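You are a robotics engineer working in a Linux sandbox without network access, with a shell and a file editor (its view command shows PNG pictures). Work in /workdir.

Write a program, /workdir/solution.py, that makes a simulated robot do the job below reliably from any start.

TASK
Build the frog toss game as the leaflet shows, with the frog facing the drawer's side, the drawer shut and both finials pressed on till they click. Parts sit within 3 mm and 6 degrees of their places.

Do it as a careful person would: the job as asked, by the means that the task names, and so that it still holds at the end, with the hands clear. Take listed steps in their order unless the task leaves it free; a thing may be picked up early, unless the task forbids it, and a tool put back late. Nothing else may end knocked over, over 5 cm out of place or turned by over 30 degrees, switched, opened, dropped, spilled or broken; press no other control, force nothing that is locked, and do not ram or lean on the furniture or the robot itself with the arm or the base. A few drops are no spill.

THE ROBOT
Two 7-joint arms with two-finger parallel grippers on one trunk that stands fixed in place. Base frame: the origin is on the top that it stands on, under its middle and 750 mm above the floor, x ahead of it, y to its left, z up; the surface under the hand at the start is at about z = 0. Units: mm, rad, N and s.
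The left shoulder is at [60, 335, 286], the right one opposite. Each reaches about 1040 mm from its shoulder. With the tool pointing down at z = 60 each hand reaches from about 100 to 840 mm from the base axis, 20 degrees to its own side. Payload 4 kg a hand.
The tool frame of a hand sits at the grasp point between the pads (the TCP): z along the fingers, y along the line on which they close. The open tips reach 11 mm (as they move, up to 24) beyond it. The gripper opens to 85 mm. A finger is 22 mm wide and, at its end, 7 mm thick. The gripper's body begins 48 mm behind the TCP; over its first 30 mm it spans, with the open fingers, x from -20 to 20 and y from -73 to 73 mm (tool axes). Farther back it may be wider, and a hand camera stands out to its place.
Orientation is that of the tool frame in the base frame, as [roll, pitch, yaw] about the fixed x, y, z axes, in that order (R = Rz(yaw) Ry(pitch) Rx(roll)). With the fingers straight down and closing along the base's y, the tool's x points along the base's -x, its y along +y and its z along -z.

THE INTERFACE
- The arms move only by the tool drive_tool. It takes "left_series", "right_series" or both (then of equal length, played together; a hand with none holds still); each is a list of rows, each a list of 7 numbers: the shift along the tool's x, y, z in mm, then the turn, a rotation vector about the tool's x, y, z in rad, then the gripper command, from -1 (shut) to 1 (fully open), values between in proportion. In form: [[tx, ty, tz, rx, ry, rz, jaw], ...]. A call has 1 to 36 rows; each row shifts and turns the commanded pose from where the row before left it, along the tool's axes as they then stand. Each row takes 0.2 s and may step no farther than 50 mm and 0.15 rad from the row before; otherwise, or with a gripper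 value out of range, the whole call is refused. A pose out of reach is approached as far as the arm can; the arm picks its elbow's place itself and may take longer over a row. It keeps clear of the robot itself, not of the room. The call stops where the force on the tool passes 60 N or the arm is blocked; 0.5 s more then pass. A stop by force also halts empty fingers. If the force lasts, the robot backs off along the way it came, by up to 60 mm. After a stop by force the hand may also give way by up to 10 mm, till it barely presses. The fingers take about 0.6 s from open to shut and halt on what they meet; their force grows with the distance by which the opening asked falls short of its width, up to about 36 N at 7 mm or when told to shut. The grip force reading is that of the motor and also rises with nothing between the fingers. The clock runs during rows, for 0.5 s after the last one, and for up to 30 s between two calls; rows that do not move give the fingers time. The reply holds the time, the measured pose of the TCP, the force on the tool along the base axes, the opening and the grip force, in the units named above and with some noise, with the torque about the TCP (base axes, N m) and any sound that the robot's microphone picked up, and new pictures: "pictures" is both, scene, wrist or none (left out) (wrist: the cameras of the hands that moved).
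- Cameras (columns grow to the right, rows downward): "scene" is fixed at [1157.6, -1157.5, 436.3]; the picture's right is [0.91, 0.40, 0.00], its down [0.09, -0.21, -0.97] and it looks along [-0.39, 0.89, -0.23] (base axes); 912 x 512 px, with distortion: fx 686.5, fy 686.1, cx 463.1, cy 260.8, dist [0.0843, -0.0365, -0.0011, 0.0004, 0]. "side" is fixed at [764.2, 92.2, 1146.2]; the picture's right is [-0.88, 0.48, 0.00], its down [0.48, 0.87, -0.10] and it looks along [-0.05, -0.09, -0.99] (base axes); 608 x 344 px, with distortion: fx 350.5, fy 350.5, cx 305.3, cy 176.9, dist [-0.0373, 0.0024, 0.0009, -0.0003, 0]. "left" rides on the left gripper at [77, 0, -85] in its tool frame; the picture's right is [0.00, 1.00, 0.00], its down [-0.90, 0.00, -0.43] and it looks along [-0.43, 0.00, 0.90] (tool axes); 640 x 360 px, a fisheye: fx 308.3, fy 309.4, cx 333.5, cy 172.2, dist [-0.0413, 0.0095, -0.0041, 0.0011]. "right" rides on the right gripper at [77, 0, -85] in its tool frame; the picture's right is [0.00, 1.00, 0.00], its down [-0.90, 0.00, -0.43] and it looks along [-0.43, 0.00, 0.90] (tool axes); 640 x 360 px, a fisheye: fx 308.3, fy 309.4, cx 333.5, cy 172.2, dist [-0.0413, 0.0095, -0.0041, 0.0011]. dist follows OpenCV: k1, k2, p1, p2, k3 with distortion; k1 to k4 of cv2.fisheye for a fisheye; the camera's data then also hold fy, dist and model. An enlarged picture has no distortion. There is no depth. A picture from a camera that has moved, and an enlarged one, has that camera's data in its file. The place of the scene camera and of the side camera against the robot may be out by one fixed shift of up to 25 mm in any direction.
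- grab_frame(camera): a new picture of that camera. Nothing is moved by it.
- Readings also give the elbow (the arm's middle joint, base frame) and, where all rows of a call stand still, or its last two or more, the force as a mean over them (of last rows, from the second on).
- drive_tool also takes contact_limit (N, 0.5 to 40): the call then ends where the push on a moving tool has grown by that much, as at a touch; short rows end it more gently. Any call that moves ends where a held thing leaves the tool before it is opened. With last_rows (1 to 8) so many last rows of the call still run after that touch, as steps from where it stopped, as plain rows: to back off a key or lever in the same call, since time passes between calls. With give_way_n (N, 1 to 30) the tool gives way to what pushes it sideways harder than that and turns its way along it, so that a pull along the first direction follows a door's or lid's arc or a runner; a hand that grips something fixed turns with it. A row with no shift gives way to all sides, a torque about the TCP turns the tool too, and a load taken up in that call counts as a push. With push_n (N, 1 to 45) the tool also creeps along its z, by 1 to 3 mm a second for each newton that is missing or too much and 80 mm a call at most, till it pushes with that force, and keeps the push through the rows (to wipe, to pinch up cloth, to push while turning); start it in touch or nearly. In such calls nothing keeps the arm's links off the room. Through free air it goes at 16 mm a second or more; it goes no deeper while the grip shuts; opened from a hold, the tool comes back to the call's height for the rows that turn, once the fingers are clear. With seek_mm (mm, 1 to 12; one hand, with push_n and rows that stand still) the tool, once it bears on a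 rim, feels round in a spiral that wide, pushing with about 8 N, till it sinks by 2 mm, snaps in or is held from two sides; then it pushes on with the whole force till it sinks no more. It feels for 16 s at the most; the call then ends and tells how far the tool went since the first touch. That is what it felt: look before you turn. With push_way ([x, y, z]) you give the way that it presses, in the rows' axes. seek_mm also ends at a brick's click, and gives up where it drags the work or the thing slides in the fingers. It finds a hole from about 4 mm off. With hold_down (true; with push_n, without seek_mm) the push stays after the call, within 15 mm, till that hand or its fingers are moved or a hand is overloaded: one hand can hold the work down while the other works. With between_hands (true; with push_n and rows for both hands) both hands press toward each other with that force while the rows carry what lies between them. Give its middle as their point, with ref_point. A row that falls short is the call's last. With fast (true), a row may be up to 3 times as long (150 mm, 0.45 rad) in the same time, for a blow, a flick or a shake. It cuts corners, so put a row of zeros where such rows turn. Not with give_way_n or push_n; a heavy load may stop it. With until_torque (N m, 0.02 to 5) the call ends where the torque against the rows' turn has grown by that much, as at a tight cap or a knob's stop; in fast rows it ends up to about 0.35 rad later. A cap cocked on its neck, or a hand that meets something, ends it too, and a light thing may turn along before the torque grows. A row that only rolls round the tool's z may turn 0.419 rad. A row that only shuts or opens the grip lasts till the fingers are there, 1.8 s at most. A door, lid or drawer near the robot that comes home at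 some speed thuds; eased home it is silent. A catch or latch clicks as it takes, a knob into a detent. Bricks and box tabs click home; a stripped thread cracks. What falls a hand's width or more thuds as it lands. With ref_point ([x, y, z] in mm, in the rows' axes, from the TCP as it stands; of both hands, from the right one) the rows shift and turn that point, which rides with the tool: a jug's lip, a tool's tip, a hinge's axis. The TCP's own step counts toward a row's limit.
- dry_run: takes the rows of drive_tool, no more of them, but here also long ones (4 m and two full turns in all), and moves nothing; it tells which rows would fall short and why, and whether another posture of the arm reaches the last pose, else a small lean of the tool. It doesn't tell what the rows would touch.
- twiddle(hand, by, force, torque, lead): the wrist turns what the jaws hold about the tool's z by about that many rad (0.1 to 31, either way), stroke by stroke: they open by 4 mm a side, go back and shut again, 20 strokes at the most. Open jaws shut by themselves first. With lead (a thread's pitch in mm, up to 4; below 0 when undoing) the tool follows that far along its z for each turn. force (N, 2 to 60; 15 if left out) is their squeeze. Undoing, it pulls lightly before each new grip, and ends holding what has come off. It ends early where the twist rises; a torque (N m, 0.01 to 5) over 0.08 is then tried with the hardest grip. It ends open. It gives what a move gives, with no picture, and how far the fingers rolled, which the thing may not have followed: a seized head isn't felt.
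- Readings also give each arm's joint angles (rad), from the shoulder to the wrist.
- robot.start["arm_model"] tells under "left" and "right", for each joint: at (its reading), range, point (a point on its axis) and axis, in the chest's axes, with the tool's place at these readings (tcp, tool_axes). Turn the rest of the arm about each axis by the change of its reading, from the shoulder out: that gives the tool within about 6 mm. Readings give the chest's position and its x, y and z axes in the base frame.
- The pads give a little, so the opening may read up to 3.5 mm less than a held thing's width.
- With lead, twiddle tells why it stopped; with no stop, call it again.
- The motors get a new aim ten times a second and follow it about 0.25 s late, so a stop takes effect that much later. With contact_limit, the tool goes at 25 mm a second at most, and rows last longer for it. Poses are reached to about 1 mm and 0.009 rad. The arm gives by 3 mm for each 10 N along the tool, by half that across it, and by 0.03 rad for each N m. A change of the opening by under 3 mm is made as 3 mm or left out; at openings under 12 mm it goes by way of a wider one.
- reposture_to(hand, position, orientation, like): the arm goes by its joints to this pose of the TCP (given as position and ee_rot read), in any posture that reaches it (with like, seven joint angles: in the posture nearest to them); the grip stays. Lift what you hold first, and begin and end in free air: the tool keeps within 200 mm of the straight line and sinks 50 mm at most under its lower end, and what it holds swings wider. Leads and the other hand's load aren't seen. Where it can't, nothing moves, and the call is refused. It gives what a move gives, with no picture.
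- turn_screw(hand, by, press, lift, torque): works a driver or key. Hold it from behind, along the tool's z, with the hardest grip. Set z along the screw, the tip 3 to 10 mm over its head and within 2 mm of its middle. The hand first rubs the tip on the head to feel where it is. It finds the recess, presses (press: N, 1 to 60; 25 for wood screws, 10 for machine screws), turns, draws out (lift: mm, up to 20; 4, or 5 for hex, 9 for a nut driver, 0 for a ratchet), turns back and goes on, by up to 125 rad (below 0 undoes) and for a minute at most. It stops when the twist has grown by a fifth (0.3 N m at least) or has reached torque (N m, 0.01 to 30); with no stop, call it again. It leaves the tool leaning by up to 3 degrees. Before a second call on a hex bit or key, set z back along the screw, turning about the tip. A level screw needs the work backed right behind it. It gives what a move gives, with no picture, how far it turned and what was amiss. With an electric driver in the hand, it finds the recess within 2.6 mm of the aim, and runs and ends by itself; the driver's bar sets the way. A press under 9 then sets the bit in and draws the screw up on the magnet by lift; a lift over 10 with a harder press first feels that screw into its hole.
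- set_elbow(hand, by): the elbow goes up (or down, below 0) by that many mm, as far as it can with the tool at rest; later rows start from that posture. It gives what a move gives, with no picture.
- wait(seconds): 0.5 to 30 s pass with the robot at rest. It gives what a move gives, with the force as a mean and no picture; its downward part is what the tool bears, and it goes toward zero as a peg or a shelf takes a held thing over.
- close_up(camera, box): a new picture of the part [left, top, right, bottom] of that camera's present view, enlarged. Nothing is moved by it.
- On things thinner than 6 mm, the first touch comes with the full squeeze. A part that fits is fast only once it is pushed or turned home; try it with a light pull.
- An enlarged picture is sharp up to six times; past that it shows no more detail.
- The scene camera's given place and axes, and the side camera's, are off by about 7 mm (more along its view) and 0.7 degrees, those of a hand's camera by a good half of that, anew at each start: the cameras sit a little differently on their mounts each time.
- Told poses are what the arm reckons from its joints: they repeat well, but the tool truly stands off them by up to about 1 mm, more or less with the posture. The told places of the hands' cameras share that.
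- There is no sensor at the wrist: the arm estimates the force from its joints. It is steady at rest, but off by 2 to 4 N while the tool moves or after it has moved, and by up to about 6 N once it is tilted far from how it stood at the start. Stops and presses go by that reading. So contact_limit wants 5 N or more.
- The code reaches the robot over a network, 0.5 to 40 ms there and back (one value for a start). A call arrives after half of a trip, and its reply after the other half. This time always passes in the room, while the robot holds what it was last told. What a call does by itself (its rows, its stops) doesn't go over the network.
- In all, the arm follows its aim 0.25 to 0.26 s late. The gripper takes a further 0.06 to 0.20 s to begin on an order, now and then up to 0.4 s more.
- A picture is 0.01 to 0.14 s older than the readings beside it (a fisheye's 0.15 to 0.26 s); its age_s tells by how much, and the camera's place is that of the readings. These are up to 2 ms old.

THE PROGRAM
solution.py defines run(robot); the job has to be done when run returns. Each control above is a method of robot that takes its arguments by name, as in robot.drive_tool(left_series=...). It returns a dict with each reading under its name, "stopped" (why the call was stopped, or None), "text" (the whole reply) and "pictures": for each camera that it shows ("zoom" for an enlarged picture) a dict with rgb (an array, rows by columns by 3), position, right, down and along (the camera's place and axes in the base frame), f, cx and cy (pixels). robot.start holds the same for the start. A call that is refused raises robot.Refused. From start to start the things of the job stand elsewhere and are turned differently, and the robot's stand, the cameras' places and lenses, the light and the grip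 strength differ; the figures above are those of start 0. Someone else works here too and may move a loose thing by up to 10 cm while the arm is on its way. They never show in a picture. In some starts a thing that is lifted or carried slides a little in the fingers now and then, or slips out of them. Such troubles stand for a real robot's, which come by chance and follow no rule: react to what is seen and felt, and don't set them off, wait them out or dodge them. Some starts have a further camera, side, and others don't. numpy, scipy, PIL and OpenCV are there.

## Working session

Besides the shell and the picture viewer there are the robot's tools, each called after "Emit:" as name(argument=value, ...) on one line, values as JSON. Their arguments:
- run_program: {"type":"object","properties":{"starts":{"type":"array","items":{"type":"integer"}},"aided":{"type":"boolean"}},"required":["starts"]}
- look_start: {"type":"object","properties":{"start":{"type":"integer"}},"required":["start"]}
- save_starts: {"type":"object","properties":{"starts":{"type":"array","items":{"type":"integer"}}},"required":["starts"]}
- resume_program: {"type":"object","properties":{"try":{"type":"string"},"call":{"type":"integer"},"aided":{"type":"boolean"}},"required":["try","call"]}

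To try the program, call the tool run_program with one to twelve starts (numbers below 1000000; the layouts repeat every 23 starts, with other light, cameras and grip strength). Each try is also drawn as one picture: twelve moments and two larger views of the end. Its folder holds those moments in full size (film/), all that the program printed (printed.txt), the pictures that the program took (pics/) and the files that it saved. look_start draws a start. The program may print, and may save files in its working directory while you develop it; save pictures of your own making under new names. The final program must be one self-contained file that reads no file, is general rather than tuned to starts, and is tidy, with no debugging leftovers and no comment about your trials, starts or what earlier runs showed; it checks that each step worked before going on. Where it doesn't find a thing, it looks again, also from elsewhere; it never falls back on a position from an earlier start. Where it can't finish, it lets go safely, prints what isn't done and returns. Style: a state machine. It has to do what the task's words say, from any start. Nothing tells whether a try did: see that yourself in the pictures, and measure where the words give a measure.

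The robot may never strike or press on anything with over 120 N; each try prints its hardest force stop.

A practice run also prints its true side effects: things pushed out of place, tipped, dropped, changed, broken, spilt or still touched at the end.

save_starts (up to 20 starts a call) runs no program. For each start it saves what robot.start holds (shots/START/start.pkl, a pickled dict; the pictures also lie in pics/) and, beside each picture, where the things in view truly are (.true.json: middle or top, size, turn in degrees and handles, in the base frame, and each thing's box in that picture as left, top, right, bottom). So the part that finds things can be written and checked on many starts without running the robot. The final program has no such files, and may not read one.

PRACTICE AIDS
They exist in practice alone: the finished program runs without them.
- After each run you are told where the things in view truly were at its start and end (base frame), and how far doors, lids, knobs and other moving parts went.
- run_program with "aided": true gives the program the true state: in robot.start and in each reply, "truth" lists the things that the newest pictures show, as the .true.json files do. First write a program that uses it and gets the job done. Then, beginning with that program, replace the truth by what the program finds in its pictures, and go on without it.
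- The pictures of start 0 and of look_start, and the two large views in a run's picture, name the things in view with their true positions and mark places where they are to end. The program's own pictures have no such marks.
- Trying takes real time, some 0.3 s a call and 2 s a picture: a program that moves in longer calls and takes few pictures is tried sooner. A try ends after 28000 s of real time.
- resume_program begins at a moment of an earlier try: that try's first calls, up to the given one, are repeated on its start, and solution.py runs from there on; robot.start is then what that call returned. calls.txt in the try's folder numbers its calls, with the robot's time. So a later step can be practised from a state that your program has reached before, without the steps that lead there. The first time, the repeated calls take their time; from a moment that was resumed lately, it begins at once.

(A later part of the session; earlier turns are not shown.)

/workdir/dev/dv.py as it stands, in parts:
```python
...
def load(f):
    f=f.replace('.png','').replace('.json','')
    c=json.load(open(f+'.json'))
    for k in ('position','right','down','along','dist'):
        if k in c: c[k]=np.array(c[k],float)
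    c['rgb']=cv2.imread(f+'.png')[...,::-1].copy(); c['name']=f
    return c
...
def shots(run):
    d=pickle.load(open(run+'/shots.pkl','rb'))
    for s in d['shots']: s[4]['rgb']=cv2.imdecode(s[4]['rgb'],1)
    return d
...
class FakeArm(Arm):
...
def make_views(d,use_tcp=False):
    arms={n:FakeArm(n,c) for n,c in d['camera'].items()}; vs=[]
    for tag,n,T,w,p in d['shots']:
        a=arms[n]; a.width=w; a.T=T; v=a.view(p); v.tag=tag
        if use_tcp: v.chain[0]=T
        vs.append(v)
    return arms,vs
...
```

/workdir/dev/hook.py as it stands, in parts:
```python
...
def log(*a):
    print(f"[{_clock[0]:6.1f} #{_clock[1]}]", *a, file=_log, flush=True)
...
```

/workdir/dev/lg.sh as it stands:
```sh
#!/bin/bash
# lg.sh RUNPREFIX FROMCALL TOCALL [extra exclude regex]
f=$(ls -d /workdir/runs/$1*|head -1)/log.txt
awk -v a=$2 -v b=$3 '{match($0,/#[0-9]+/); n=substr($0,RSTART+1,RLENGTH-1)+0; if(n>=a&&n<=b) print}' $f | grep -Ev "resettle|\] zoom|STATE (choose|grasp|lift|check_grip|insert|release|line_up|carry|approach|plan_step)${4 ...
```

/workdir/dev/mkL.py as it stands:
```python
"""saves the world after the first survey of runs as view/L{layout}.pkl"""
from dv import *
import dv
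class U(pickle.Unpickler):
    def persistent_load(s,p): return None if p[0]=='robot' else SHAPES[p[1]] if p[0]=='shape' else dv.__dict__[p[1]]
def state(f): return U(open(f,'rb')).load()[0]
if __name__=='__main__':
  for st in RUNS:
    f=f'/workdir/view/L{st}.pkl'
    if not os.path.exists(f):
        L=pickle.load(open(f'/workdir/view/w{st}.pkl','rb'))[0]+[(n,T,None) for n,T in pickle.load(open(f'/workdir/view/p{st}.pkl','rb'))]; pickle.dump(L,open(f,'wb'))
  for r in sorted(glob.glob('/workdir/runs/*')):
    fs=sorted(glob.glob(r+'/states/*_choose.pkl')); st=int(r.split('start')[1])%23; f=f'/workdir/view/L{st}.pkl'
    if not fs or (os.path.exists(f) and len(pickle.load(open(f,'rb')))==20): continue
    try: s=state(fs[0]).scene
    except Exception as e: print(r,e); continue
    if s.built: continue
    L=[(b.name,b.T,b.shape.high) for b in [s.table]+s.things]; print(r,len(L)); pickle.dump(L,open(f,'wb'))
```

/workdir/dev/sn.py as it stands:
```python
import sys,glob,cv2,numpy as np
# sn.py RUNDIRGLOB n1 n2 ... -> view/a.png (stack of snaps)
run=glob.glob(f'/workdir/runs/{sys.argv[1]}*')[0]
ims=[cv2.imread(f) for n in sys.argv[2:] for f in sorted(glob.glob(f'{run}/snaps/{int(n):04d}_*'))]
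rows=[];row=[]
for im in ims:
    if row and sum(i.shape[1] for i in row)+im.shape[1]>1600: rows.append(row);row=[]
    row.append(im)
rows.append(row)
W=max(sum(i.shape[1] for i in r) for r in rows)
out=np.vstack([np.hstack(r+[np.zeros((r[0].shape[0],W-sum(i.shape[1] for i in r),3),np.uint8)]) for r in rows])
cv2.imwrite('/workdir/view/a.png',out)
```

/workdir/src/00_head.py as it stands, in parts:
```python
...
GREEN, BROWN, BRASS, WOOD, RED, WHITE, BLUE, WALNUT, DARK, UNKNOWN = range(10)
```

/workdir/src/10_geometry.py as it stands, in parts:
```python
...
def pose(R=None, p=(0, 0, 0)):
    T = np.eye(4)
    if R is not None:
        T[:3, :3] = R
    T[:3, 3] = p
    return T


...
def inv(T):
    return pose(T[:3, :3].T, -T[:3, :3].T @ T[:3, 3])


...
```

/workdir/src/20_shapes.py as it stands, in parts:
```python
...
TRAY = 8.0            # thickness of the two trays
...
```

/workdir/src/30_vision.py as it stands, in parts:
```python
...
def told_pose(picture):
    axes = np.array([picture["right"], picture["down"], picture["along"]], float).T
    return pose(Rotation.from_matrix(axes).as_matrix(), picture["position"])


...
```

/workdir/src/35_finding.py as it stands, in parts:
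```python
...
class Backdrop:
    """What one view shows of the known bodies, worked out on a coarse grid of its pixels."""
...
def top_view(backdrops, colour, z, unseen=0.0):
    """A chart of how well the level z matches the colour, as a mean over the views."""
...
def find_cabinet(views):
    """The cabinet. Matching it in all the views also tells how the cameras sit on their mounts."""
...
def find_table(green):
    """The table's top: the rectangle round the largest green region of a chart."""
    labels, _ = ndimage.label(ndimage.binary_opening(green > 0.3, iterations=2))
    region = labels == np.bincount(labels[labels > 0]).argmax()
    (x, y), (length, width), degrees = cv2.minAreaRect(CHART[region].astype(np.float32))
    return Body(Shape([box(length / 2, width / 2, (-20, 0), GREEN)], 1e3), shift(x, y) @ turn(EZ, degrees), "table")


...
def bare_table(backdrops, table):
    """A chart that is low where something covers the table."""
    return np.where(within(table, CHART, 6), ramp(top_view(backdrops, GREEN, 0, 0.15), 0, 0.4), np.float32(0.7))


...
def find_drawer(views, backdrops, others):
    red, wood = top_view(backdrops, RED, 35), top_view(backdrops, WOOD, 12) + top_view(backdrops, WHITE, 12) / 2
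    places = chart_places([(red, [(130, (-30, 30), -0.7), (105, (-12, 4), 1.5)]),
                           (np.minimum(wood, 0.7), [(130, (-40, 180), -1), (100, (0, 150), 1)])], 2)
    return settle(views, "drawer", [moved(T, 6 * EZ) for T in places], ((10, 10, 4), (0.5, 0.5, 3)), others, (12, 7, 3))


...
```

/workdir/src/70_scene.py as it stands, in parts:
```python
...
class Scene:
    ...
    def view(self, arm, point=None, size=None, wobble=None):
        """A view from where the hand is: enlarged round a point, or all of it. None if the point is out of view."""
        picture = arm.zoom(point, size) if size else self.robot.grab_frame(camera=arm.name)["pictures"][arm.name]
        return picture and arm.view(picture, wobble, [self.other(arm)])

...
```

```bash
cd /workdir/dev; W=190 ./lg.sh 023_start14 236 278 "STATE|TEXT"; echo; W=190 ./lg.sh 023_start14 375 412 "STATE|TEXT"
```

```text
[306.6 #238] standoff bridge 0.94 [-0.33 -1.71 -0.51] 1.0
[311.9 #241] grasp True 12.0 12 [-0.35 -0.78 -1.39] [1.2 0.1 0.1]
[314.5 #243] grip bridge 1 [0.96] [0.96] [0.72 -0.17 0.7 -1.04 0.18 0.17] wob [0. 0. 0.] aim [-0.65 0.59 0.89]
[324.5 #251] watch [0.15 -0.85 -0.5] [-0.34 -0.94 -0.02]
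[324.5 #253] grip bridge 2 [0.8] [0.82 0.8 0.74 0.77 0.86 0.79] [1.55 -0.11 -0.03 -1.07 -0.64 0.19] wob [0.26 -0.04 -0.52] [-0.48 -0.35 0.02] aim [-0.18 0.17 0.16]
[324.5 #253] line up [-0.2 0.04 -18.06] 0.81
[327.1 #256] grip bridge 2 [0.77] [0.77 0.73 0.75 0.8 0.84 0.74] [1.49 -0.06 -0.02 -1.02 -0.29 0.23] wob [-0.06 0. 0.4] [0.02 0.09 -0.07] aim [0.78 -0.02 0.79]
[327.1 #256] line up [-0.12 -0.26 0.16] 0.37
[328.7 #257] entry [0.86 -0.5 0.53] [0.3 1.1 -0.6]
[331.0 #258] STOP drive_tool stopped in row 8 (right hand): the force on the tool changed by as much as was asked; the commanded pose now lies on the row's line, as far along as the tool got
[331.0 #258] inserted [0.16 0. 6.33] [-0.9 0.4 -0.2]
[331.0 #260] grip bridge 2 [0.79] [0.79 0.74 0.76 0.82 0.86 0.69] [2.31 0.11 0.52 -1.1 -1.23 -0.18] wob [-0.06 0.05 0.31] [0.21 0.04 -0.04] aim [0. 0. 0.]
[331.0 #260] short 5.89 [0.63 0.02 5.89] 0.89
[333.6 #261] SETBACK the bridge didn't go in
[333.6 #262] grip bridge 1 [0.78] [0.78] [0.28 -0.13 2.65 -0.94 -0.24 0.33] wob [0. 0. 0.] aim [0.72 0.08 0.49]
[341.2 #270] watch [0.15 -0.85 -0.5] [-0.34 -0.94 -0.01]
[341.2 #272] grip bridge 2 [0.81] [0.81 0.8 0.8 0.77 0.85 0.79] [1.66 -0.12 -0.12 -0.93 -0.78 0.35] wob [0.04 -0.04 -0.15] [-0.18 0.07 -0.22] aim [0.82 0.18 0.36]
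[341.2 #272] line up [-2. 0.27 -19.38] 0.47
[343.8 #275] grip bridge 2 [0.74] [0.75 0.76 0.78 0.8 0.85 0.73] [1.5 -0.07 -0.06 -0.81 -0.24 0.36] wob [-0.06 0.04 0.11] [0.15 0.02 0.] aim [0.48 -0.69 0.4]
[343.8 #275] line up [0.02 0.69 -0.06] 0.1
[345.4 #276] entry [-0.09 -0.45 0.26] [1. 0.4 0.2]
[347.7 #277] entered [0.21 0.25 1.06] [-0.6 1.7 0.8]
[348.4 #278] inserted [0.21 0.25 0.06] [-0.5 1.7 0.8]

[476.1 #376] standoff short post 0.97 [0.24 -0.5 -0.5] 0.2
[481.3 #379] grasp True 22.1 22 [-0.24 0.3 -0.28] [-0.9 0. 0.5]
[484.0 #381] grip short post 1 [0.96] [0.96] [-0.29 0.56 1.31 0.47 -0.43 0.26] wob [0. 0. 0.] aim [-0.19 -0.61 0.64]
[495.4 #387] watch [-0.47 0.81 -0.34] [-0.94 0.34 0.01]
[495.4 #389] grip short post 2 [0.85] [0.94 0.87 0.85 0.76 0.84 0.87 0.78 0.78 0.86 0.91] [0.31 0.63 0.23 0.44 -0.39 -0.03] wob [0.26 0.08 -0.46] [0.35 -0.74 -0.59] aim [0.52 -0.1 -0.38]
[495.4 #389] line up [0.19 0.84 -17.22] 0.5
[498.3 #392] grip short post 2 [0.87] [0.94 0.91 0.86 0.79 0.84 0.87 0.79 0.84 0.96 0.] [0.15 0.61 0.42 0.4 -0.29 -0.11] wob [0.27 0.07 -0.74] [0.32 -0.53 -0.5] aim [0.33 -0.21 -0.59]
[498.3 #392] line up [-0.32 0.18 0.49] 0.19
[500.3 #393] entry [0.88 -0.37 0.21] [-0.1 1.3 0.6]
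[502.9 #394] STOP drive_tool stopped in row 9 (left hand): the force on the tool changed by as much as was asked; the commanded pose now lies on the row's line, as far along as the tool got
[502.9 #394] inserted [0.38 -0.38 13.01] [-0.3 3.1 0.6]
[502.9 #396] grip short post 2 [0.84] [0.96 0.91 0.87 0.68 0.84 0.87 0.68 0.74 0.96 0.] [0.05 0.56 0.65 0.11 -0.29 -0.13] wob [0.26 0.13 -0.5] [0.58 -0.52 -0.56] aim [0. 0. 0.]
[502.9 #396] short 12.55 [-0.32 -0.19 12.55] 0.5
[505.6 #397] SETBACK the short post didn't go in
[505.6 #398] grip short post 1 [0.94] [0.94] [-0.7 0.44 1.68 0.19 -0.06 0.08] wob [0. 0. 0.] aim [0.24 0.32 0.44]
[508.1 #402] watch [-0.47 0.81 -0.35] [-0.94 0.34 0.]
[508.1 #404] grip short post 2 [0.89] [0.94 0.88 0.83 0.74 0.84 0.87 0.76 0.74 0.91 0.92] [0.42 0.61 0.01 0.11 -0.42 -0.11] wob [0.15 0.05 -0.42] [0.27 -0.47 -0.49] aim [-0.26 0.12 0.29]
[508.1 #404] line up [0.78 0.25 -18.66] 0.52
[511.0 #407] grip short post 2 [0.85] [0.95 0.91 0.87 0.77 0.83 0.88 0.72 0.81 0.96 0.] [0.11 0.56 0.5 0.08 -0.3 -0.2] wob [0.26 0.17 -0.54] [0.67 -0.61 -0.83] aim [0.04 -0.39 0.38]
[511.0 #407] line up [-0.12 0.28 0.02] 0.4
[512.8 #408] entry [-0.39 -0.19 0.29] [-1. 1.5 2.7]
[515.1 #409] entered [-0.29 -0.29 1.29] [-0.5 1.3 2.8]
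[516.2 #410] inserted [-0.49 -0.29 0.29] [-1.1 1.7 3.5]
[516.2 #412] grip short post 2 [0.88] [0.94 0.9 0.89 0.73 0.85 0.88 0. 0. 0.95 0.] [0.11 0.56 0.53 0.05 -0.35 -0.18] wob [0.24 0.15 -0.52] [0.68 -0.64 -0.85] aim [-0.49 -0.29 1.29]
[516.2 #412] short 0.26 [-0.25 0.02 0.26] 0.38
```

```bash
cd /workdir/dev; W=175 ./lg.sh 023_start22 290 362 "STATE|TEXT|grip tall post 1" | sed -E 's/stopped in row ([0-9]+).*/row \1/; s/\] \[0\.[0-9 .]+\] \[/] [/' | cut -c1-150; echo; W=175 ./lg.sh 023_start22 452 490 "STATE|TEXT|grip back board 1" | sed -E 's/stopped in row ([0-9]+).*/row \1/; s/\] \[0\.[0-9 .]+\] \[/] [/'| cut -c1-150
```

```text
[373.2 #291] check tall post 2 0.94 [0.13 -0.23 0.12] [0.22 0.1]
[373.2 #291] plan ('left', 'tall post', ([0, 0, 98]), (22), 38, 38, 'lean', 11, 10) 0.72 1570 1
[379.5 #294] standoff tall post 0.95 [0.09 0.31 -0.48] 1.0
[384.6 #297] grasp True 22.1 22 [-0.38 0.19 -0.61] [-2.1 -0.2 1.8]
[396.4 #303] watch [-0.72 0.6 -0.34] [-0.99 0.17 -0.]
[396.4 #305] grip tall post 2 [0.68 0.69 0.34 0.3] [-0.74 0.53 5.64 0.12 0.69 0.1] wob [-0.05 0.08 0.02] [-0.05 0.08 -0.27] aim [0.09 0.45 
[396.4 #305] line up [0.22 -0.23 -14.37] 0.4
[398.9 #308] grip tall post 2 [0.69 0.69 0.35 0.29] [0.02 0.52 7.65 0.09 0.43 0.] wob [0.02 -0.02 0.12] [-0.03 0.01 0.01] aim [0.57 0.11 0.2
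[398.9 #308] line up [-0.32 0.44 1.95] 0.31
[400.4 #309] entry [-0.1 -0.13 0.84] [-4.7 1.5 4.1]
[402.0 #310] STOP drive_tool row 5
[402.0 #310] inserted [0.4 -0.23 17.84] [-2.9 0.5 2.8]
[402.0 #312] grip tall post 2 [0.69 0.69 0.38 0.31] [-0.2 0.51 7.52 -0.05 0.27 0.1] wob [-0.05 -0.04 0.03] [-0.14 0.05 -0.01] aim [0. 0. 0.]
[402.0 #312] short 18.11 [-0.32 0.29 18.11] 0.2
[404.3 #313] SETBACK the tall post didn't go in
[406.9 #318] watch [-0.72 0.6 -0.34] [-0.98 0.18 0.]
[406.9 #320] grip tall post 2 [0.69 0.73] [0.79 0.53 12.47 0.02 0.92 0.13] wob [-0.05 0.02 0.24] [-0.1 0.27 -0.14] aim [-0.12 0.41 0.04]
[406.9 #320] line up [-0.24 -1.59 -12.78] 1.27
[409.3 #323] grip tall post 2 [0.71 0.71 0.38 0.32] [0.44 0.54 10.7 0.01 1.37 0.11] wob [-0.01 0.01 0.37] [-0.19 0.08 -0.28] aim [-0.03 0.12
[409.3 #323] line up [0.34 0.2 -1.75] 0.35
[411.3 #324] entry [-0.15 0.03 0.37] [-2.9 1.1 0.9]
[413.3 #325] STOP drive_tool row 7
[413.3 #325] inserted [0.05 0.03 14.77] [-3.6 0.8 1.1]
[413.3 #327] grip tall post 2 [0.71 0.7 0.4 0.3] [-0.17 0.52 8.45 -0. 1.37 0.08] wob [0.04 0.02 0.3] [-0.1 -0.02 -0.23] aim [0. 0. 0.]
[413.3 #327] short 17.14 [-0.28 0.14 17.14] 0.18
[415.6 #328] SETBACK the tall post didn't go in
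[418.2 #333] watch [-0.72 0.6 -0.34] [-0.98 0.18 0.]
[418.2 #335] grip tall post 2 [0.71 0.73] [0.98 0.52 12.68 0.03 1.36 0.15] wob [-0.08 0.11 0.2] [0.1 0.28 -0.39] aim [-0. 0.06 -0.]
[418.2 #335] line up [-0. 0.17 -13.76] 0.52
[420.6 #338] grip tall post 2 [0.71 0.71 0.41 0.33] [0.58 0.55 10.74 0. 1.34 0.08] wob [0.04 0.03 0.4] [-0.07 0.02 -0.31] aim [-0.5 0.33 0.08
[420.6 #338] line up [-0.08 -0.03 -1.83] 0.41
[422.6 #339] entry [-0.07 0.24 0.43] [-0.4 0.1 1.7]
[424.5 #340] STOP drive_tool row 7
[424.5 #340] inserted [0.23 0.14 14.53] [-0.2 -0.4 2.9]
[424.5 #342] grip tall post 2 [0.71 0.7 0.41 0.32] [-0.08 0.53 8.46 -0.04 1.44 0.05] wob [-0.01 0.05 0.25] [-0.08 0.04 -0.34] aim [0. 0. 0.]
[424.5 #342] short 17.05 [-0.25 0.31 17.05] 0.48
[426.8 #343] SETBACK the tall post didn't go in
[435.7 #347] STOP drive_tool row 9
[435.7 #347] lowered [-0.43 -0.37 15.29] [-2.2 -0.6 0.6]
[451.0 #361] look again tall post 0.93 [15.34 1.56]
[451.0 #361] plan ('left', 'tall post', ([0, 0, 98]), (22), 38, 38, 'lean', 0, 0) 0.9 1588 1

[569.9 #454] grasp True 6.0 6 [0.16 -0.11 -0.48] [-1.5 -0.6 1.9]
[580.1 #460] watch [-0.72 0.6 -0.34] [-0.99 0.17 0.]
[580.1 #462] grip back board 2 [0.55 0.76] [-1.29 1.01 -6.17 -0.68 0.04 0.15] wob [0.09 -0.13 -0.46] [-0.15 -0.27 0.24] 
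[580.1 #462] line up [1.22 -0.19 -21.88] 0.86
[583.5 #465] grip back board 2 [0.71 0.71 0.46 0.52] [-1.31 0.96 -5.56 -1.07 -0.14 0.08] wob [-0.02 0.09 -0.29] [0.16 0.
[583.5 #465] line up [1.2 -0.34 1.42] 0.49
[585.7 #466] entry [-0.32 -0.04 -1.03] [-0.1 -0.1 0.4]
[587.9 #467] entered [-0.01 0.16 -0.63] [-0.9 0.4 1.7]
[594.8 #468] STOP drive_tool row 32
[594.8 #468] inserted [-0.19 0.54 14.77] [-1.6 -1.3 0.5]
[594.8 #470] grip back board 2 [0.51 0.52 0.42 0.41] [-5.87 0.74 -4.48 -1.08 -1.03 0.05] wob [-0. -0.12 -0.48] [-0.32 -0
[594.8 #470] short 13.94 [6.51 -0.24 13.94] 1.12
[604.8 #472] SETBACK the back board didn't go in
[611.2 #479] watch [-0.47 0.81 -0.34] [-0.98 0.18 0.]
[611.2 #481] grip back board 2 [0.82] [0.09 0.55 8.85 -0.39 -0.07 0.] wob [-0.02 -0. -0.16] [0.22 -0.44 -0.69] aim [0.1
[611.2 #481] line up [0.83 2.17 -12.71] 1.36
[614.2 #484] grip back board 2 [0.89] [-0.17 0.54 8.84 -0.47 -0.11 0.01] wob [-0.05 0.06 0.11] [0.24 -0.39 -0.85] aim [0.
[614.2 #484] line up [0.51 -0.09 0.67] 0.34
[616.4 #485] entry [0.03 -0.19 0.22] [-3.1 -1.8 1.6]
[618.7 #486] entered [0.23 -0.09 -0.18] [-0.8 -1.3 1.3]
[626.1 #487] inserted [0.56 -0.9 0.22] [0.5 -0.8 5.7]
[626.1 #489] grip back board 2 [0.84] [-0.56 0.51 9.21 -0.17 -0.02 -0.05] wob [0.01 0.03 0.06] [0.28 -0.46 -0.59] aim [
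[626.1 #489] short -0.08 [-0.32 -1.41 -0.08] 0.35
```

```bash
cd /workdir; python3 dev/sn.py 023_start22 299 308 312 462 465; grep -E "#(29[89]|300|45[56])\]" runs/023_start22/log.txt | grep grip | cut -c1-200
```

```text
[ 387.3 #298] STATE check_grip tall post
[ 387.3 #299] grip tall post 1 [0.68 0.67 0.66 0.35] [0.68] [-1.09  0.44  3.21  0.06  0.41  0.05] wob [0. 0. 0.] aim [-0.02 -0.07  1.26]
[ 572.6 #455] STATE check_grip back board
[ 572.6 #456] grip back board 1 [0.92] [0.92] [-0.    0.64 -0.66  0.07 -0.29  0.03] wob [0. 0. 0.] aim [0.17 0.1  0.78]
```

View /workdir/view/a.png

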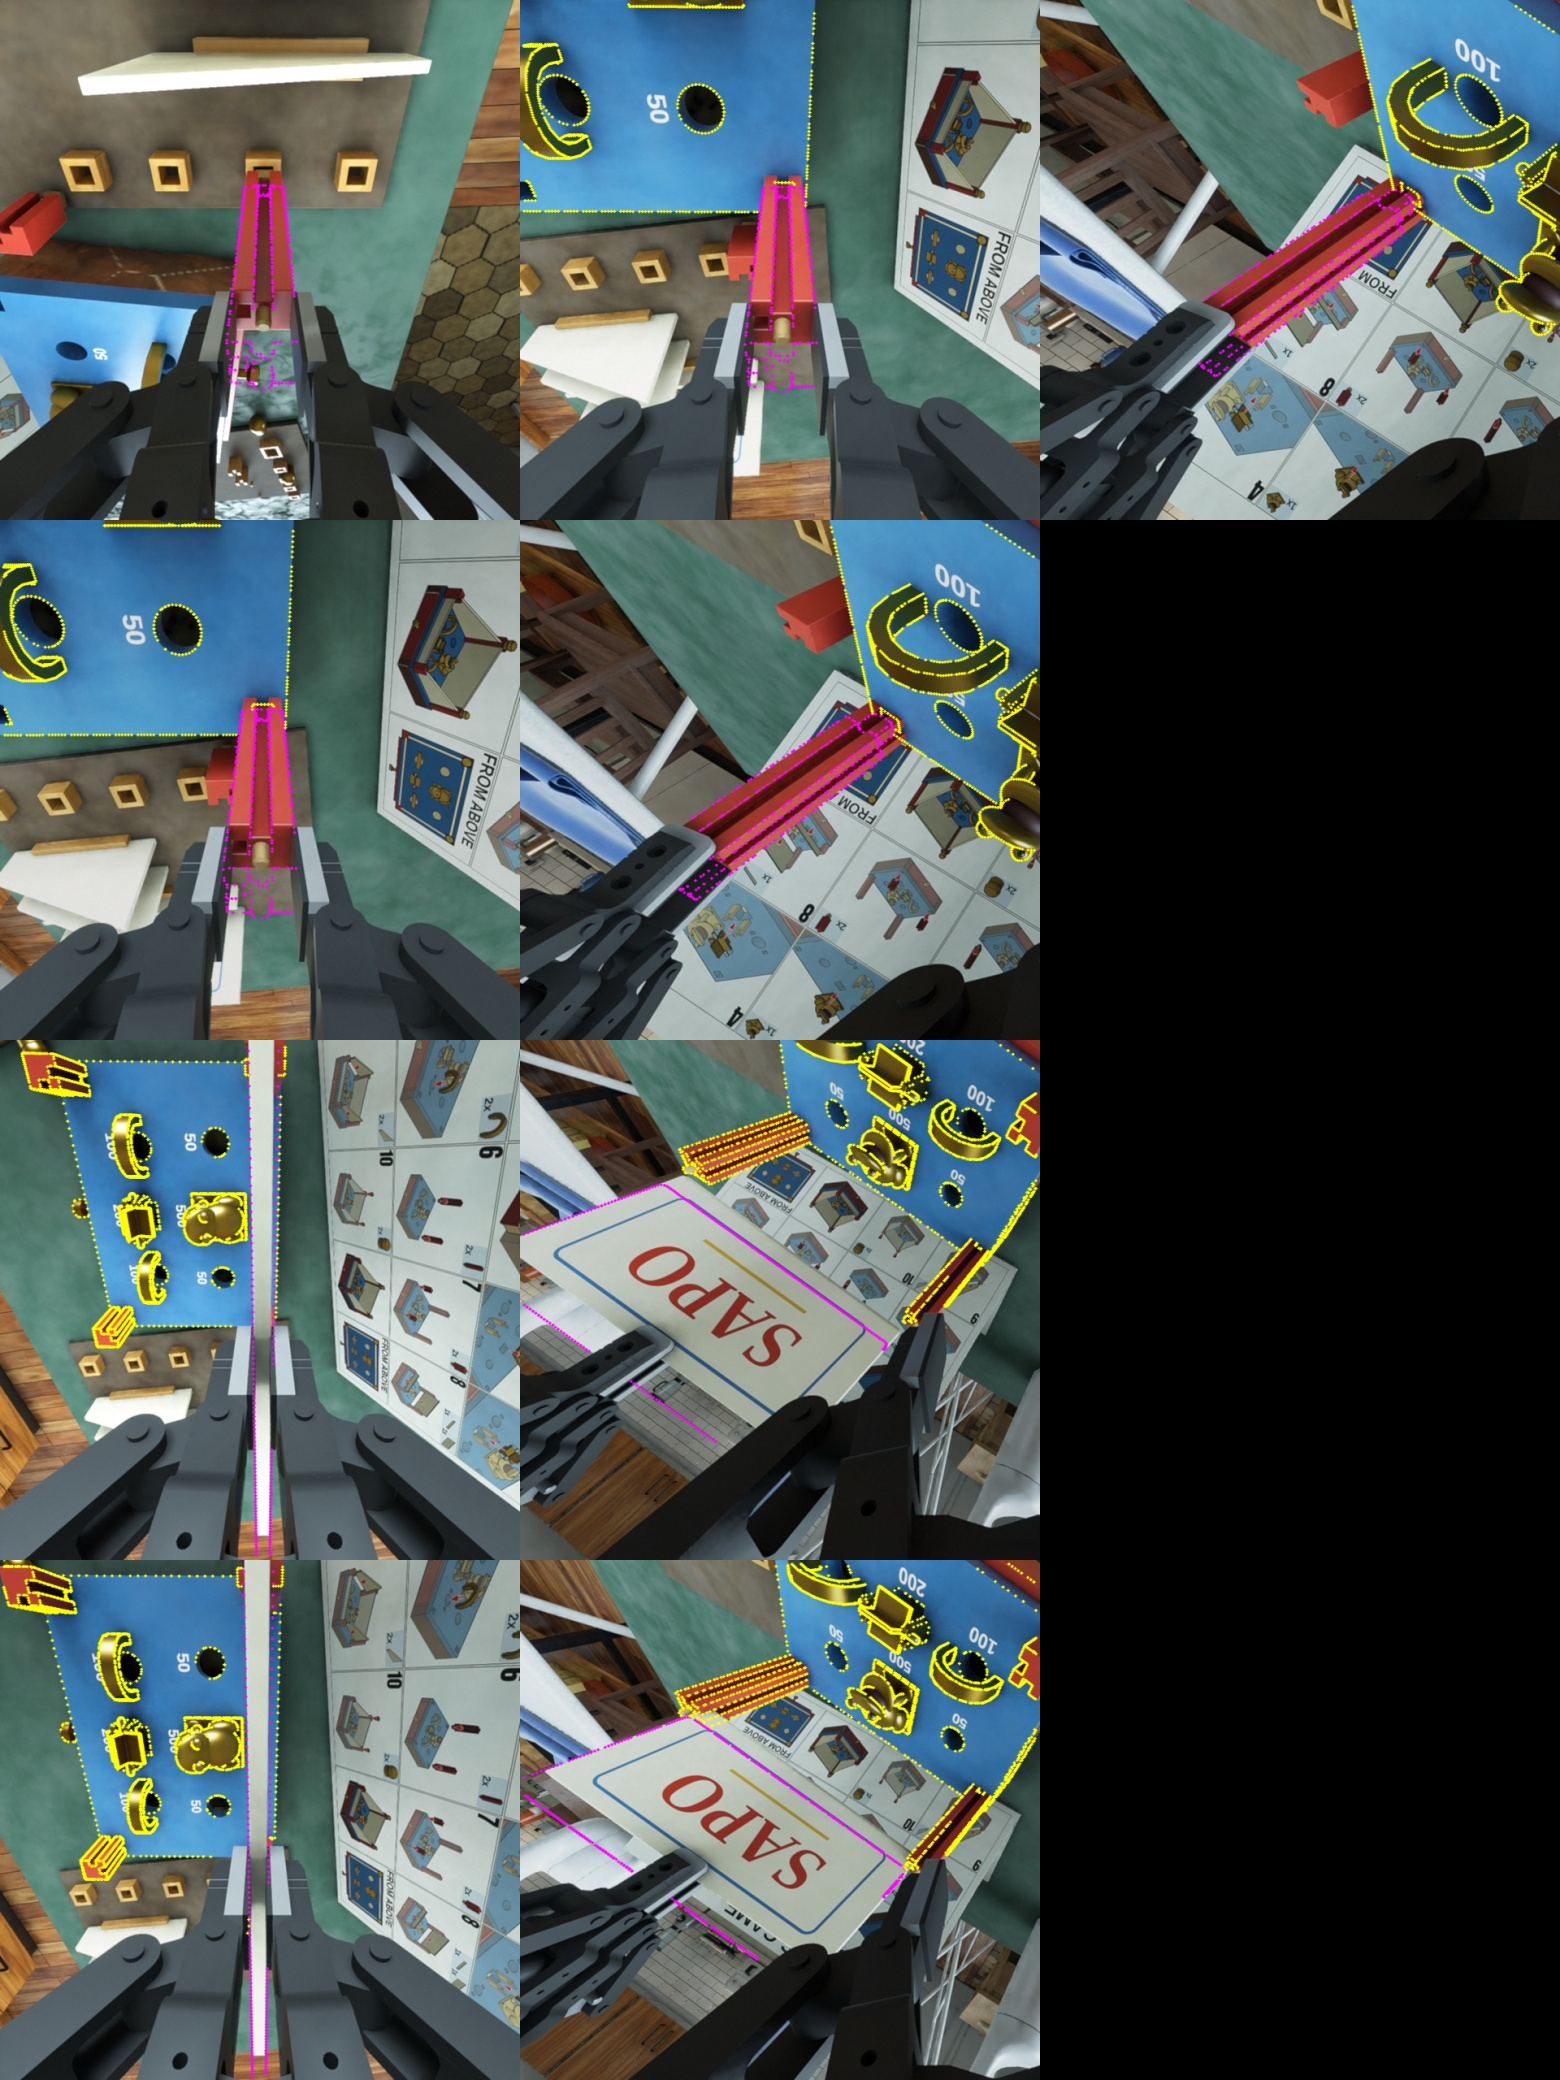

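```bash
cd /workdir; sed -n '/^class Joint/,$p' src/30_vision.py
```

```text
class Joint:
    """A pose that a fit may adjust: along and about its own axes, within the given spreads."""

    def __init__(self, T, spread_mm, spread_degrees):
        self.reset(T)
        self.spread = np.r_[np.broadcast_to(spread_mm, 3), np.radians(np.broadcast_to(spread_degrees, 3))]

    def reset(self, T):
        self.T, self.rest = T.copy(), T.copy()

    @property
    def offset(self):
        change = inv(self.rest) @ self.T
        return np.r_[change[:3, 3], rotvec(change)]

    def adjust(self, step):
        self.T = self.T @ pose(rotation(step[3:]), step[:3])


def chain_pose(chain):
    """Multiplies a chain of joints and fixed poses; also gives each joint's own pose in the base frame."""
    T, joints = np.eye(4), []
    for link in chain:
        T = T @ (link.T if isinstance(link, Joint) else link)
        if isinstance(link, Joint):
            joints.append((link, T))
    return T, joints


class View:
    """A picture, the chain of poses that leads to its camera, and the robot's own parts in it."""

    def __init__(self, picture, chain, robot_parts=()):
        self.lens, self.rgb, self.chain = Lens(picture), picture["rgb"], chain
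        self.robot_parts = list(robot_parts)
        self.smooth = cv2.GaussianBlur(self.rgb, (0, 0), 0.8)

    @property
    def T(self):
        return chain_pose(self.chain)[0]

    def project(self, points):
        return self.lens.project(apply(inv(self.T), points))

    def sample(self, pixels, image=None):
        image = self.smooth if image is None else image
        grid = pixels.reshape(len(pixels), -1, 2).astype(np.float32)
        values = cv2.remap(image, grid, None, cv2.INTER_LINEAR, borderMode=cv2.BORDER_REPLICATE)
        return values.reshape(pixels.shape[:-1] + image.shape[2:]).astype(np.float32)


class Edges:
    """The edges of a body that one view should show, and where the picture has edges near them."""

    STEPS = 41

    def __init__(self, view, body, chain, others, reach, most=260, outline_only=False):
        self.view, self.chain, self.count = view, chain, 0
        camera, shape, T = view.T, body.shape, chain_pose(chain)[0]
        eye = apply(inv(T), camera[:3, 3])
        facing = (shape.faces * (eye - shape.marks)[:, None]).sum(-1) > 0
        index = np.flatnonzero(np.where(shape.sharp, facing.any(1), facing[:, 0] != facing[:, 1]))
        index = index[view.lens.inside(view.project(apply(T, shape.marks[index])), 4)]
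        index = index[np.linspace(0, len(index) - 1, min(len(index), 3 * most)).astype(int)]
        if not len(index):
            return
        to = apply(T, shape.marks[index]) - camera[:3, 3]
        depth, ray = np.linalg.norm(to, axis=1), unit(to)
        along = shape.tangents[index] @ T[:3, :3].T
        across = np.cross(along, ray)
        upright = np.linalg.norm(across, axis=1) > 0.25
        across = unit(across)
        pixel = depth / view.lens.f[0]
        aside = np.maximum(0.45, 1.2 * pixel)[:, None] * across
        scene = [Body(shape, T)] + [b for b in others if b is not body] + view.robot_parts
        hits = cast(camera[:3, 3], unit(np.vstack([to, to - aside, to + aside])), scene)
        distance, which, colour, normal = (h.reshape(3, len(index), *h.shape[1:]) for h in hits)
        own = which[1:] == 0
        outline = own[0] != own[1]
        crease = own.all(0) & (((normal[1] * normal[2]).sum(1) < 0.6) | (colour[1] != colour[2])
                               | (np.abs(distance[1] - distance[2]) > 6 + 8 * pixel))
        covered = (~own & (distance[1:] < depth - 1)).any(0)
        wanted = outline | (crease & ((colour[1] != colour[2]) | (not outline_only)))
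        keep = np.flatnonzero(upright & wanted & ~covered & (distance[0] > depth - 0.6))
        keep = keep[np.linspace(0, len(keep) - 1, min(len(keep), most)).astype(int)]
        if len(keep) < 4:
            return
        self.count, self.index, self.marks = len(keep), index[keep], shape.marks[index[keep]]
        self.depth, self.pixel, self.colours = depth[keep], pixel[keep], colour[1:, keep]
        self.own, self.across = own[:, keep], across[keep] @ camera[:3, :3]
        self.search(to[keep] @ camera[:3, :3], along[keep] @ camera[:3, :3], reach)

    def search(self, points, along, reach):
        """Finds the three best edges on a line across each point."""
        step = np.maximum(2 * reach / (self.STEPS - 1), 0.6 * self.pixel)
        t = (np.arange(self.STEPS) - self.STEPS // 2) * step[:, None]
        line = points[:, None] + t[..., None] * self.across[:, None]
        strip = np.maximum(self.pixel, step / 2)[:, None, None] * along[:, None]
        pixels = [self.view.lens.project(line + k * strip) for k in (-1.2, 0, 1.2)]
        rgb = sum(self.view.sample(p) for p in pixels) / 3
        change = rgb[:, 2:] - rgb[:, :-2]
        tint = change - change.mean(-1, keepdims=True)
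        strength = np.sqrt((change ** 2).mean(-1) + 3 * (tint ** 2).mean(-1))
        strength *= self.view.lens.inside(pixels[1])[:, 1:-1]
        a, b, c = strength[:, :-2], strength[:, 1:-1], strength[:, 2:]
        place = t[:, 2:-2] + step[:, None] * np.clip((a - c) / (2 * (a - 2 * b + c) - 1e-9), -0.5, 0.5)
        contrast = b / (25 + rgb[:, 2:-2].mean(-1))
        worth = np.where((b > a) & (b >= c), contrast ** 2 / (contrast ** 2 + 0.06 ** 2), 0) * self.plausible(rgb)
        worth *= np.sqrt(contrast / (contrast.max(1, keepdims=True) + 1e-9))
        worth *= np.abs(place) < reach + 2 * step[:, None]
        best = np.argsort(-worth, axis=1)[:, :3]
        self.places, self.worth = np.take_along_axis(place, best, 1), np.take_along_axis(worth, best, 1)

    def plausible(self, rgb):
        """For each place on the lines: whether the colours on its two sides are as expected."""
        index, result = np.arange(2, self.STEPS - 2), 1.0
        for side, step in enumerate((-3, 3)):
            own, here, there = self.own[side, :, None], self.colours[side, :, None], self.colours[1 - side, :, None]
            match = matches(rgb[:, np.clip(index + step, 0, self.STEPS - 1)], np.where(own, here, there))
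            alike = CONFUSABLE[there, here] | (there == DARK)
            result = result * np.where(own, 0.15 + 0.85 * ramp(match, 0, 0.5), 1 - 0.8 * ramp(match, 0.5, 1) * ~alike)
        return result

    def measure(self, tolerance):
        """For each point: its place in the base frame, how far it is off its edge, and a weight."""
        camera = self.view.T
        points = apply(chain_pose(self.chain)[0], self.marks)
        local = apply(inv(camera), points)
        now = (local * self.across).sum(1) * self.depth / np.linalg.norm(local, axis=1)
        off = now[:, None] - self.places
        pull = self.worth * np.exp(-0.5 * (off / np.maximum(tolerance, 0.8 * self.pixel)[:, None]) ** 2)
        total = pull.sum(1)
        return points, self.across @ camera[:3, :3].T, (pull * off).sum(1) / (total + 1e-9), total / (total + 0.15)


def normal_equations(edge_sets, joints, tolerance):
    """Rows and right-hand side of the least-squares step for the joints."""
    column = {id(j): 6 * k for k, j in enumerate(joints)}
    rows, offs = [], []
    for edges in edge_sets:
        points, across, off, weight = edges.measure(tolerance)
        J = np.zeros((edges.count, 6 * len(joints)))
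        for sign, chain in ((1, edges.chain), (-1, edges.view.chain)):
            for joint, T in chain_pose(chain)[1]:
                if id(joint) in column:
                    k = column[id(joint)]
                    J[:, k:k + 3] += sign * across @ T[:3, :3]
                    J[:, k + 3:k + 6] += sign * np.cross(points - T[:3, 3], across) @ T[:3, :3]
        noise = np.hypot(0.5 * tolerance + 0.1, 0.7 * edges.pixel) * np.sqrt(1 + edges.count / 60)
        scale = np.sqrt(weight) / noise
        rows.append(J * scale[:, None])
        offs.append(off * scale)
    rows.append(np.diag(np.concatenate([1 / j.spread for j in joints])))
    offs.append(np.concatenate([j.offset / j.spread for j in joints]))
    return np.vstack(rows), np.concatenate(offs)


def fit(views, targets, joints, others=(), reaches=(4.0, 2.0, 1.0), **options):
    """Adjusts the joints till the targets' edges lie on those in the pictures.

    Each target is a body and the chain that gives its pose. Returns, for each target, the share of
    its expected edges that were found.
    """
    edge_sets = []
    for reach in reaches:
        scene = [b for b, _ in targets] + [b for b in others if all(b is not t for t, _ in targets)]
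        for body, chain in targets:
            body.T = chain_pose(chain)[0]
        edge_sets = [Edges(view, body, chain, scene, reach, **options) for view in views for body, chain in targets]
        edge_sets = [e for e in edge_sets if e.count]
        for tolerance in np.array([0.7, 0.5, 0.35, 0.25, 0.25]) * reach:
            if joints:
                J, off = normal_equations(edge_sets, joints, tolerance)
                step = np.linalg.solve(J.T @ J, -J.T @ off)
                for k, joint in enumerate(joints):
                    joint.adjust(step[6 * k:6 * k + 6])
    shares = []
    for body, chain in targets:
        body.T = chain_pose(chain)[0]
        found = np.concatenate([np.zeros(3)] + [e.measure(0.4)[3] for e in edge_sets if e.chain is chain])
        shares.append(float(found.mean()) / 0.87)
    return shares
```

```bash
cd /workdir/dev; W=175 ./lg.sh 023_start7 440 500 "STATE|TEXT|fence 1" | sed -E 's/stopped in row ([0-9]+).*/row \1/; s/\] \[0\.[0-9 .]+\] \[/] [/; s/wob.*//' | cut -c1-130 | head -32
```

```text
[563.8 #441] standoff side fence 0.97 [0.59 -0.18 0.33] 0.5
[569.0 #444] grasp True 6.0 6 [0.11 0.17 -0.21] [-0.2 -0.1 0.]
[578.9 #450] watch [-0.47 0.82 -0.34] [-0.93 0.37 -0.]
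[578.9 #452] grip side fence 2 [0.81] [-0.7 0.42 0.24 -0.01 0.53 -0.] 
[578.9 #452] line up [-0.76 0.06 -16.79] 0.59
[581.8 #455] grip side fence 2 [0.81] [-0.81 0.42 0.21 0.03 0.57 0.01] 
[581.8 #455] line up [0.87 0.05 0.43] 0.23
[583.9 #456] entry [0.56 -0.66 -0.23] [0.4 1.5 0.1]
[586.2 #457] entered [1.37 -1.16 3.27] [-0.6 -0.5 5.2]
[592.0 #458] STOP drive_tool row 26
[592.0 #458] inserted [-0.56 -1.96 31.67] [-0.8 -2.3 2.8]
[592.0 #460] grip side fence 2 [0.29 0.28 0.31 0.3] [0.36 0.18 5.11 -0.1 -14.38 0.37] 
[592.0 #460] short 28.92 [-12.72 0.44 28.92] 15.0
[600.5 #461] SETBACK the side fence didn't go in
[603.5 #466] watch [-0.47 0.81 -0.34] [-0.93 0.37 -0.]
[603.5 #468] grip side fence 2 [0.32 0.36 0.37 0.32] [-2.23 0.49 2.33 0.3 -20.31 -0.13] 
[603.5 #468] line up [-5.29 -10.08 -16.57] 9.95
[606.7 #471] grip side fence 2 [0.33 0.35 0.79] [6.87 0.46 -2.09 -0.1 -44.21 -0.39] 
[606.7 #471] line up [-6.5 -16.44 -12.75] 23.77
[611.2 #474] grip side fence 2 [0.79] [6.64 0.43 -2.31 0.02 -44.02 -0.26] 
[611.2 #474] line up [-0.34 -0.15 -0.1] 0.25
[613.3 #475] entry [0.08 0.26 -0.02] [0.8 0.2 0.5]
[615.4 #476] entered [0.29 -0.14 -0.42] [0.8 0.5 0.8]
[622.5 #477] STOP drive_tool row 33
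[622.5 #477] inserted [0.45 0.57 11.08] [-0.6 1. 1.9]
[622.5 #479] grip side fence 2 [0.79] [6.47 0.51 -2.41 -0.38 -43.67 -0.66] 
[622.5 #479] short 10.72 [0.04 -0.46 10.72] 0.48
[632.5 #481] SETBACK the side fence didn't go in
[635.8 #486] watch [-0.47 0.82 -0.34] [-0.93 0.38 0.]
[635.8 #488] grip side fence 2 [0.4 0.83] [6.69 0.47 -2.16 -0.03 -44.01 -0.32] 
[635.8 #488] line up [-2.46 -3.96 -25.84] 17.43
[639.6 #491] grip side fence 2 [0.79] [6.77 0.43 -2.01 0.03 -44.03 -0.25] 
```

```bash
cd /workdir; cat > dev/slides.py <<'E'
import re,glob,sys,numpy as np
for r in sorted(glob.glob('/workdir/runs/'+sys.argv[1]+'*')):
    out=[];seen=set();n=0
    for l in open(r+'/log.txt'):
        if '] grasp True' in l: n+=1
        m=re.match(r'\[\s*([\d.]+) #(\d+)\] grip ([a-z ]+) (\d) \[(.*?)\] \[(.*?)\] \[(.*?)\]',l)
        if m and m[4]=='2':
            o=np.array(m[7].split(),float)
            if (np.abs(o[:3]).max()>3 or np.abs(o[3:]).max()>4) and n not in seen: seen.add(n); out.append(f'{m[3]}#{m[2]}:{o[[0,2,4]].round().astype(int).tolist()}')
    print(r.split('/')[-1],n,'grasps;',' '.join(out))
E
python3 dev/slides.py 02[23]; W=150 dev/lg.sh 023_start21 505 660 "STATE|TEXT|identify|lumps|confirm|plan|watch|look again" | sed -E 's/wob.*//' | head -40
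```

```text
022_start0 1 grasps; 
022_start1 24 grasps; 
022_start3 17 grasps; side fence#502:[-5, 0, 0]
022_start4 4 grasps; 
023_start10 5 grasps; 
023_start11 13 grasps; side fence#493:[-4, 0, 1]
023_start12 6 grasps; 
023_start13 2 grasps; 
023_start14 16 grasps; 
023_start16 14 grasps; 
023_start21 19 grasps; short post#386:[0, 2, -5] front rail#442:[-1, 2, -8] finial#541:[0, -1, 2]
023_start22 17 grasps; tall post#305:[-1, 6, 1] back board#462:[-1, -6, 0]
023_start23 13 grasps; drawer#155:[-1, 6, 16] short post#405:[-1, 3, 1]
023_start27 3 grasps; 
023_start28 0 grasps; 
023_start7 14 grasps; side fence#460:[0, 5, -14]
[673.3 #509] check side fence 2 0.8 [0.03 -0.31 -0.01] [0.33 0.11]
[676.7 #512] standoff finial 0.94 [-0.15 0.18 0.28] 1.1
[681.9 #515] grasp True 23.7 24 [0.02 -0.28 -0.12] [-0.4 0.6 -1.6]
[684.6 #517] grip finial 1 [0.94] [0.94] [-0.25 -0.31 -1.48 -0.94 0.15 0.] 
[694.3 #525] grip finial 2 [0.89] [0.89 0. 0. 0. 0. 0. 0. 0.75 0. 0. 0. 0.92 0. 0.91 0.] [-0.12 -0.31 -1.53 -1.58 1.69 -0.] 
[694.3 #525] SETBACK the cabinet isn't where it was
[719.0 #535] grip finial 1 [0.92] [0.92] [-0.49 -0.28 -1.89 -7.06 2.06 -0.] 
[728.0 #541] grip finial 2 [0.83] [0.88 0. 0. 0. 0. 0. 0. 0.73 0. 0. 0. 0.91 0. 0.9 0.] [-0.21 -0.35 -1.49 -8.01 1.61 -0.] 
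[728.0 #541] SETBACK the cabinet isn't where it was
[739.5 #546] STOP drive_tool stopped in row 12 (right hand): the held thing left the tool; the commanded pose is now the measured one
[739.5 #546] SETBACK the right arm was stopped on its way: stopped in row 12 (right hand): the held thing left the tool; the commanded pose is now the
[762.1 #572] SETBACK the finial slipped out of the fingers
[767.8 #575] standoff finial 0.94 [0.67 -0.02 -1.01] 0.9
[773.0 #578] grasp True 23.2 24 [-0.04 0.82 -0.23] [-1.2 -1.4 0.]
[775.5 #580] grip finial 1 [0.95] [0.95] [0.65 -0.26 0.09 0.35 2.11 -0.] 
[782.6 #586] grip finial 2 [0.9] [0.89 0. 0. 0. 0. 0. 0. 0.91 0. 0.87 0. 0.83 0. 0.95 0.] [0.29 -0.21 -0.2 0.3 -0.96 0.] 
[782.6 #586] SETBACK the cabinet isn't where it was
[797.6 #594] STOP drive_tool stopped in row 6 (right hand): the held thing left the tool; the commanded pose is now the measured one
[797.6 #594] SETBACK an arm was stopped while it looked over the table
[818.7 #619] SETBACK the finial slipped out of the fingers
[848.1 #622] standoff finial 0.93 [-0.39 0.58 -0.55] 1.5
[853.1 #625] grasp True 23.7 24 [0.17 0.19 -0.64] [-0.3 0.1 -0.6]
[855.8 #627] grip finial 1 [0.9] [0.9] [-0.84 0.75 0.97 2.69 3.4 0.] 
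[862.9 #630] lowered [-0.28 0.02 -1.1] [0.2 0.4 1.3]
[882.9 #645] standoff finial 0.95 [0.3 -0.84 -0.75] 0.3
[888.1 #648] grasp True 23.9 24 [-0.65 -0.64 -0.63] [0.6 -2.3 -0.9]
[890.8 #650] grip finial 1 [0.94] [0.94] [-0.02 -0.43 -0.69 0.4 0.2 0.] 
[899.9 #656] grip finial 2 [0.91] [0.91 0. 0. 0. 0. 0. 0. 0.79 0. 0. 0. 0.87 0. 0.85 0.] [-0. -0.31 -0.8 -0.85 -0.52 -0.] 
[899.9 #656] SETBACK the cabinet isn't where it was
```

```bash
cd /workdir
cat > dev/ov.py <<'E'
"""overview views of runs, rebuilt from their pictures"""
from mkL import *
def truth_of(layout):
    f=sorted(glob.glob(f'/workdir/shots/{layout}/**/*.true.json',recursive=True)); out=[]
    for g in f:
        d=json.load(open(g)); d=d if isinstance(d,list) else d.get('things',d)
        for t in d:
            if not any(t['name']==o['name'] and np.linalg.norm(np.subtract(t['centre'],o['centre']))<3 for o in out): out.append(t)
    return out
def overview(run):
    if os.path.exists(run+'/shots.pkl'):
        arms,vs=make_views(shots(run)); return arms,[v for v in vs if v.tag=='survey']
    pairs=[f[:-9] for f in sorted(glob.glob(run+'/pics/*_left.png')) if os.path.exists(f[:-9]+'_right.png')][1:6]
    cam=pose(np.array([[0,-.9,-.43],[1,0,0],[0,-.43,.9]]),(77,0,-85))
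    fs=sorted(glob.glob(run+'/states/*.pkl')); s=state(fs[0]).scene
    arms={a.name:FakeArm(a.name,a.camera) for a in s.arms}; vs=[]
    for p in pairs:
        P={n:load(p+'_'+n) for n in arms}
        for n,a in arms.items(): a.T=told_pose(P[n])@inv(a.camera)
        vs+=[a.view(P[n],None,[b for b in arms.values() if b is not a]) for n,a in arms.items()]
    return arms,vs
def all_runs(pat='0[12]*'):
    R={}
    for r in sorted(glob.glob('/workdir/runs/'+pat)):
        if os.path.exists(r+'/shots.pkl') or (glob.glob(r+'/states/*.pkl') and len(glob.glob(r+'/pics/*_left.png'))>5 and int(r.split('/')[-1][:3])>=22): R.setdefault(int(r.split('start')[1]),r)
    return dict(sorted(R.items()))
E
cd dev; cat > t11.py <<'E'
from ov import *
print(list(all_runs()))
print(truth_of(12)[:2])
ims=[]
for st in (12,27):
    arms,vs=overview(all_runs()[st]); c,s=find_cabinet(vs)
    bd=[Backdrop(v,[c]) for v in vs]; tb=find_table(top_view(bd,GREEN,0)); dr,s=find_drawer(vs,bd,[tb,c])
    bd=[Backdrop(v,[c,dr]) for v in vs]
    ims.append(np.hstack([np.dstack([x]*3)[::-1,::-1] for x in (top_view(bd,BROWN,TRAY,.4),bare_table(bd,tb),top_view(bd,WOOD,20))]))
    ims.append(cv2.resize(np.hstack([vs[k].rgb[...,::-1] for k in (2,3)])/255.,(780,220)))
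cv2.imwrite('../view/a.png',cv2.resize((np.vstack(ims)*255).astype(np.uint8),None,fx=1.5,fy=1.5))
E
python3 t11.py
```

```text
[0, 1, 3, 4, 6, 7, 8, 9, 10, 11, 12, 13, 14, 15, 16, 17, 18, 19, 20, 21, 22, 23, 27, 28]
[{'name': 'frog game cabinet', 'centre': [422.0, 62.0, 48.0], 'size': [260.0, 190.0, 96.0], 'yaw': 2.0, 'tilt': 0, 'foot_top_z': [0.0, 96.0], 'box': [72, -72, 288, 170]}, {'name': 'short post', 'centre': [397.0, 234.0, 19.0], 'size': [22.0, 22.0, 60.0], 'yaw': -113.0, 'tilt': 90, 'foot_top_z': [8.0, 30.0], 'box': [315, -1, 350, 50]}]
```

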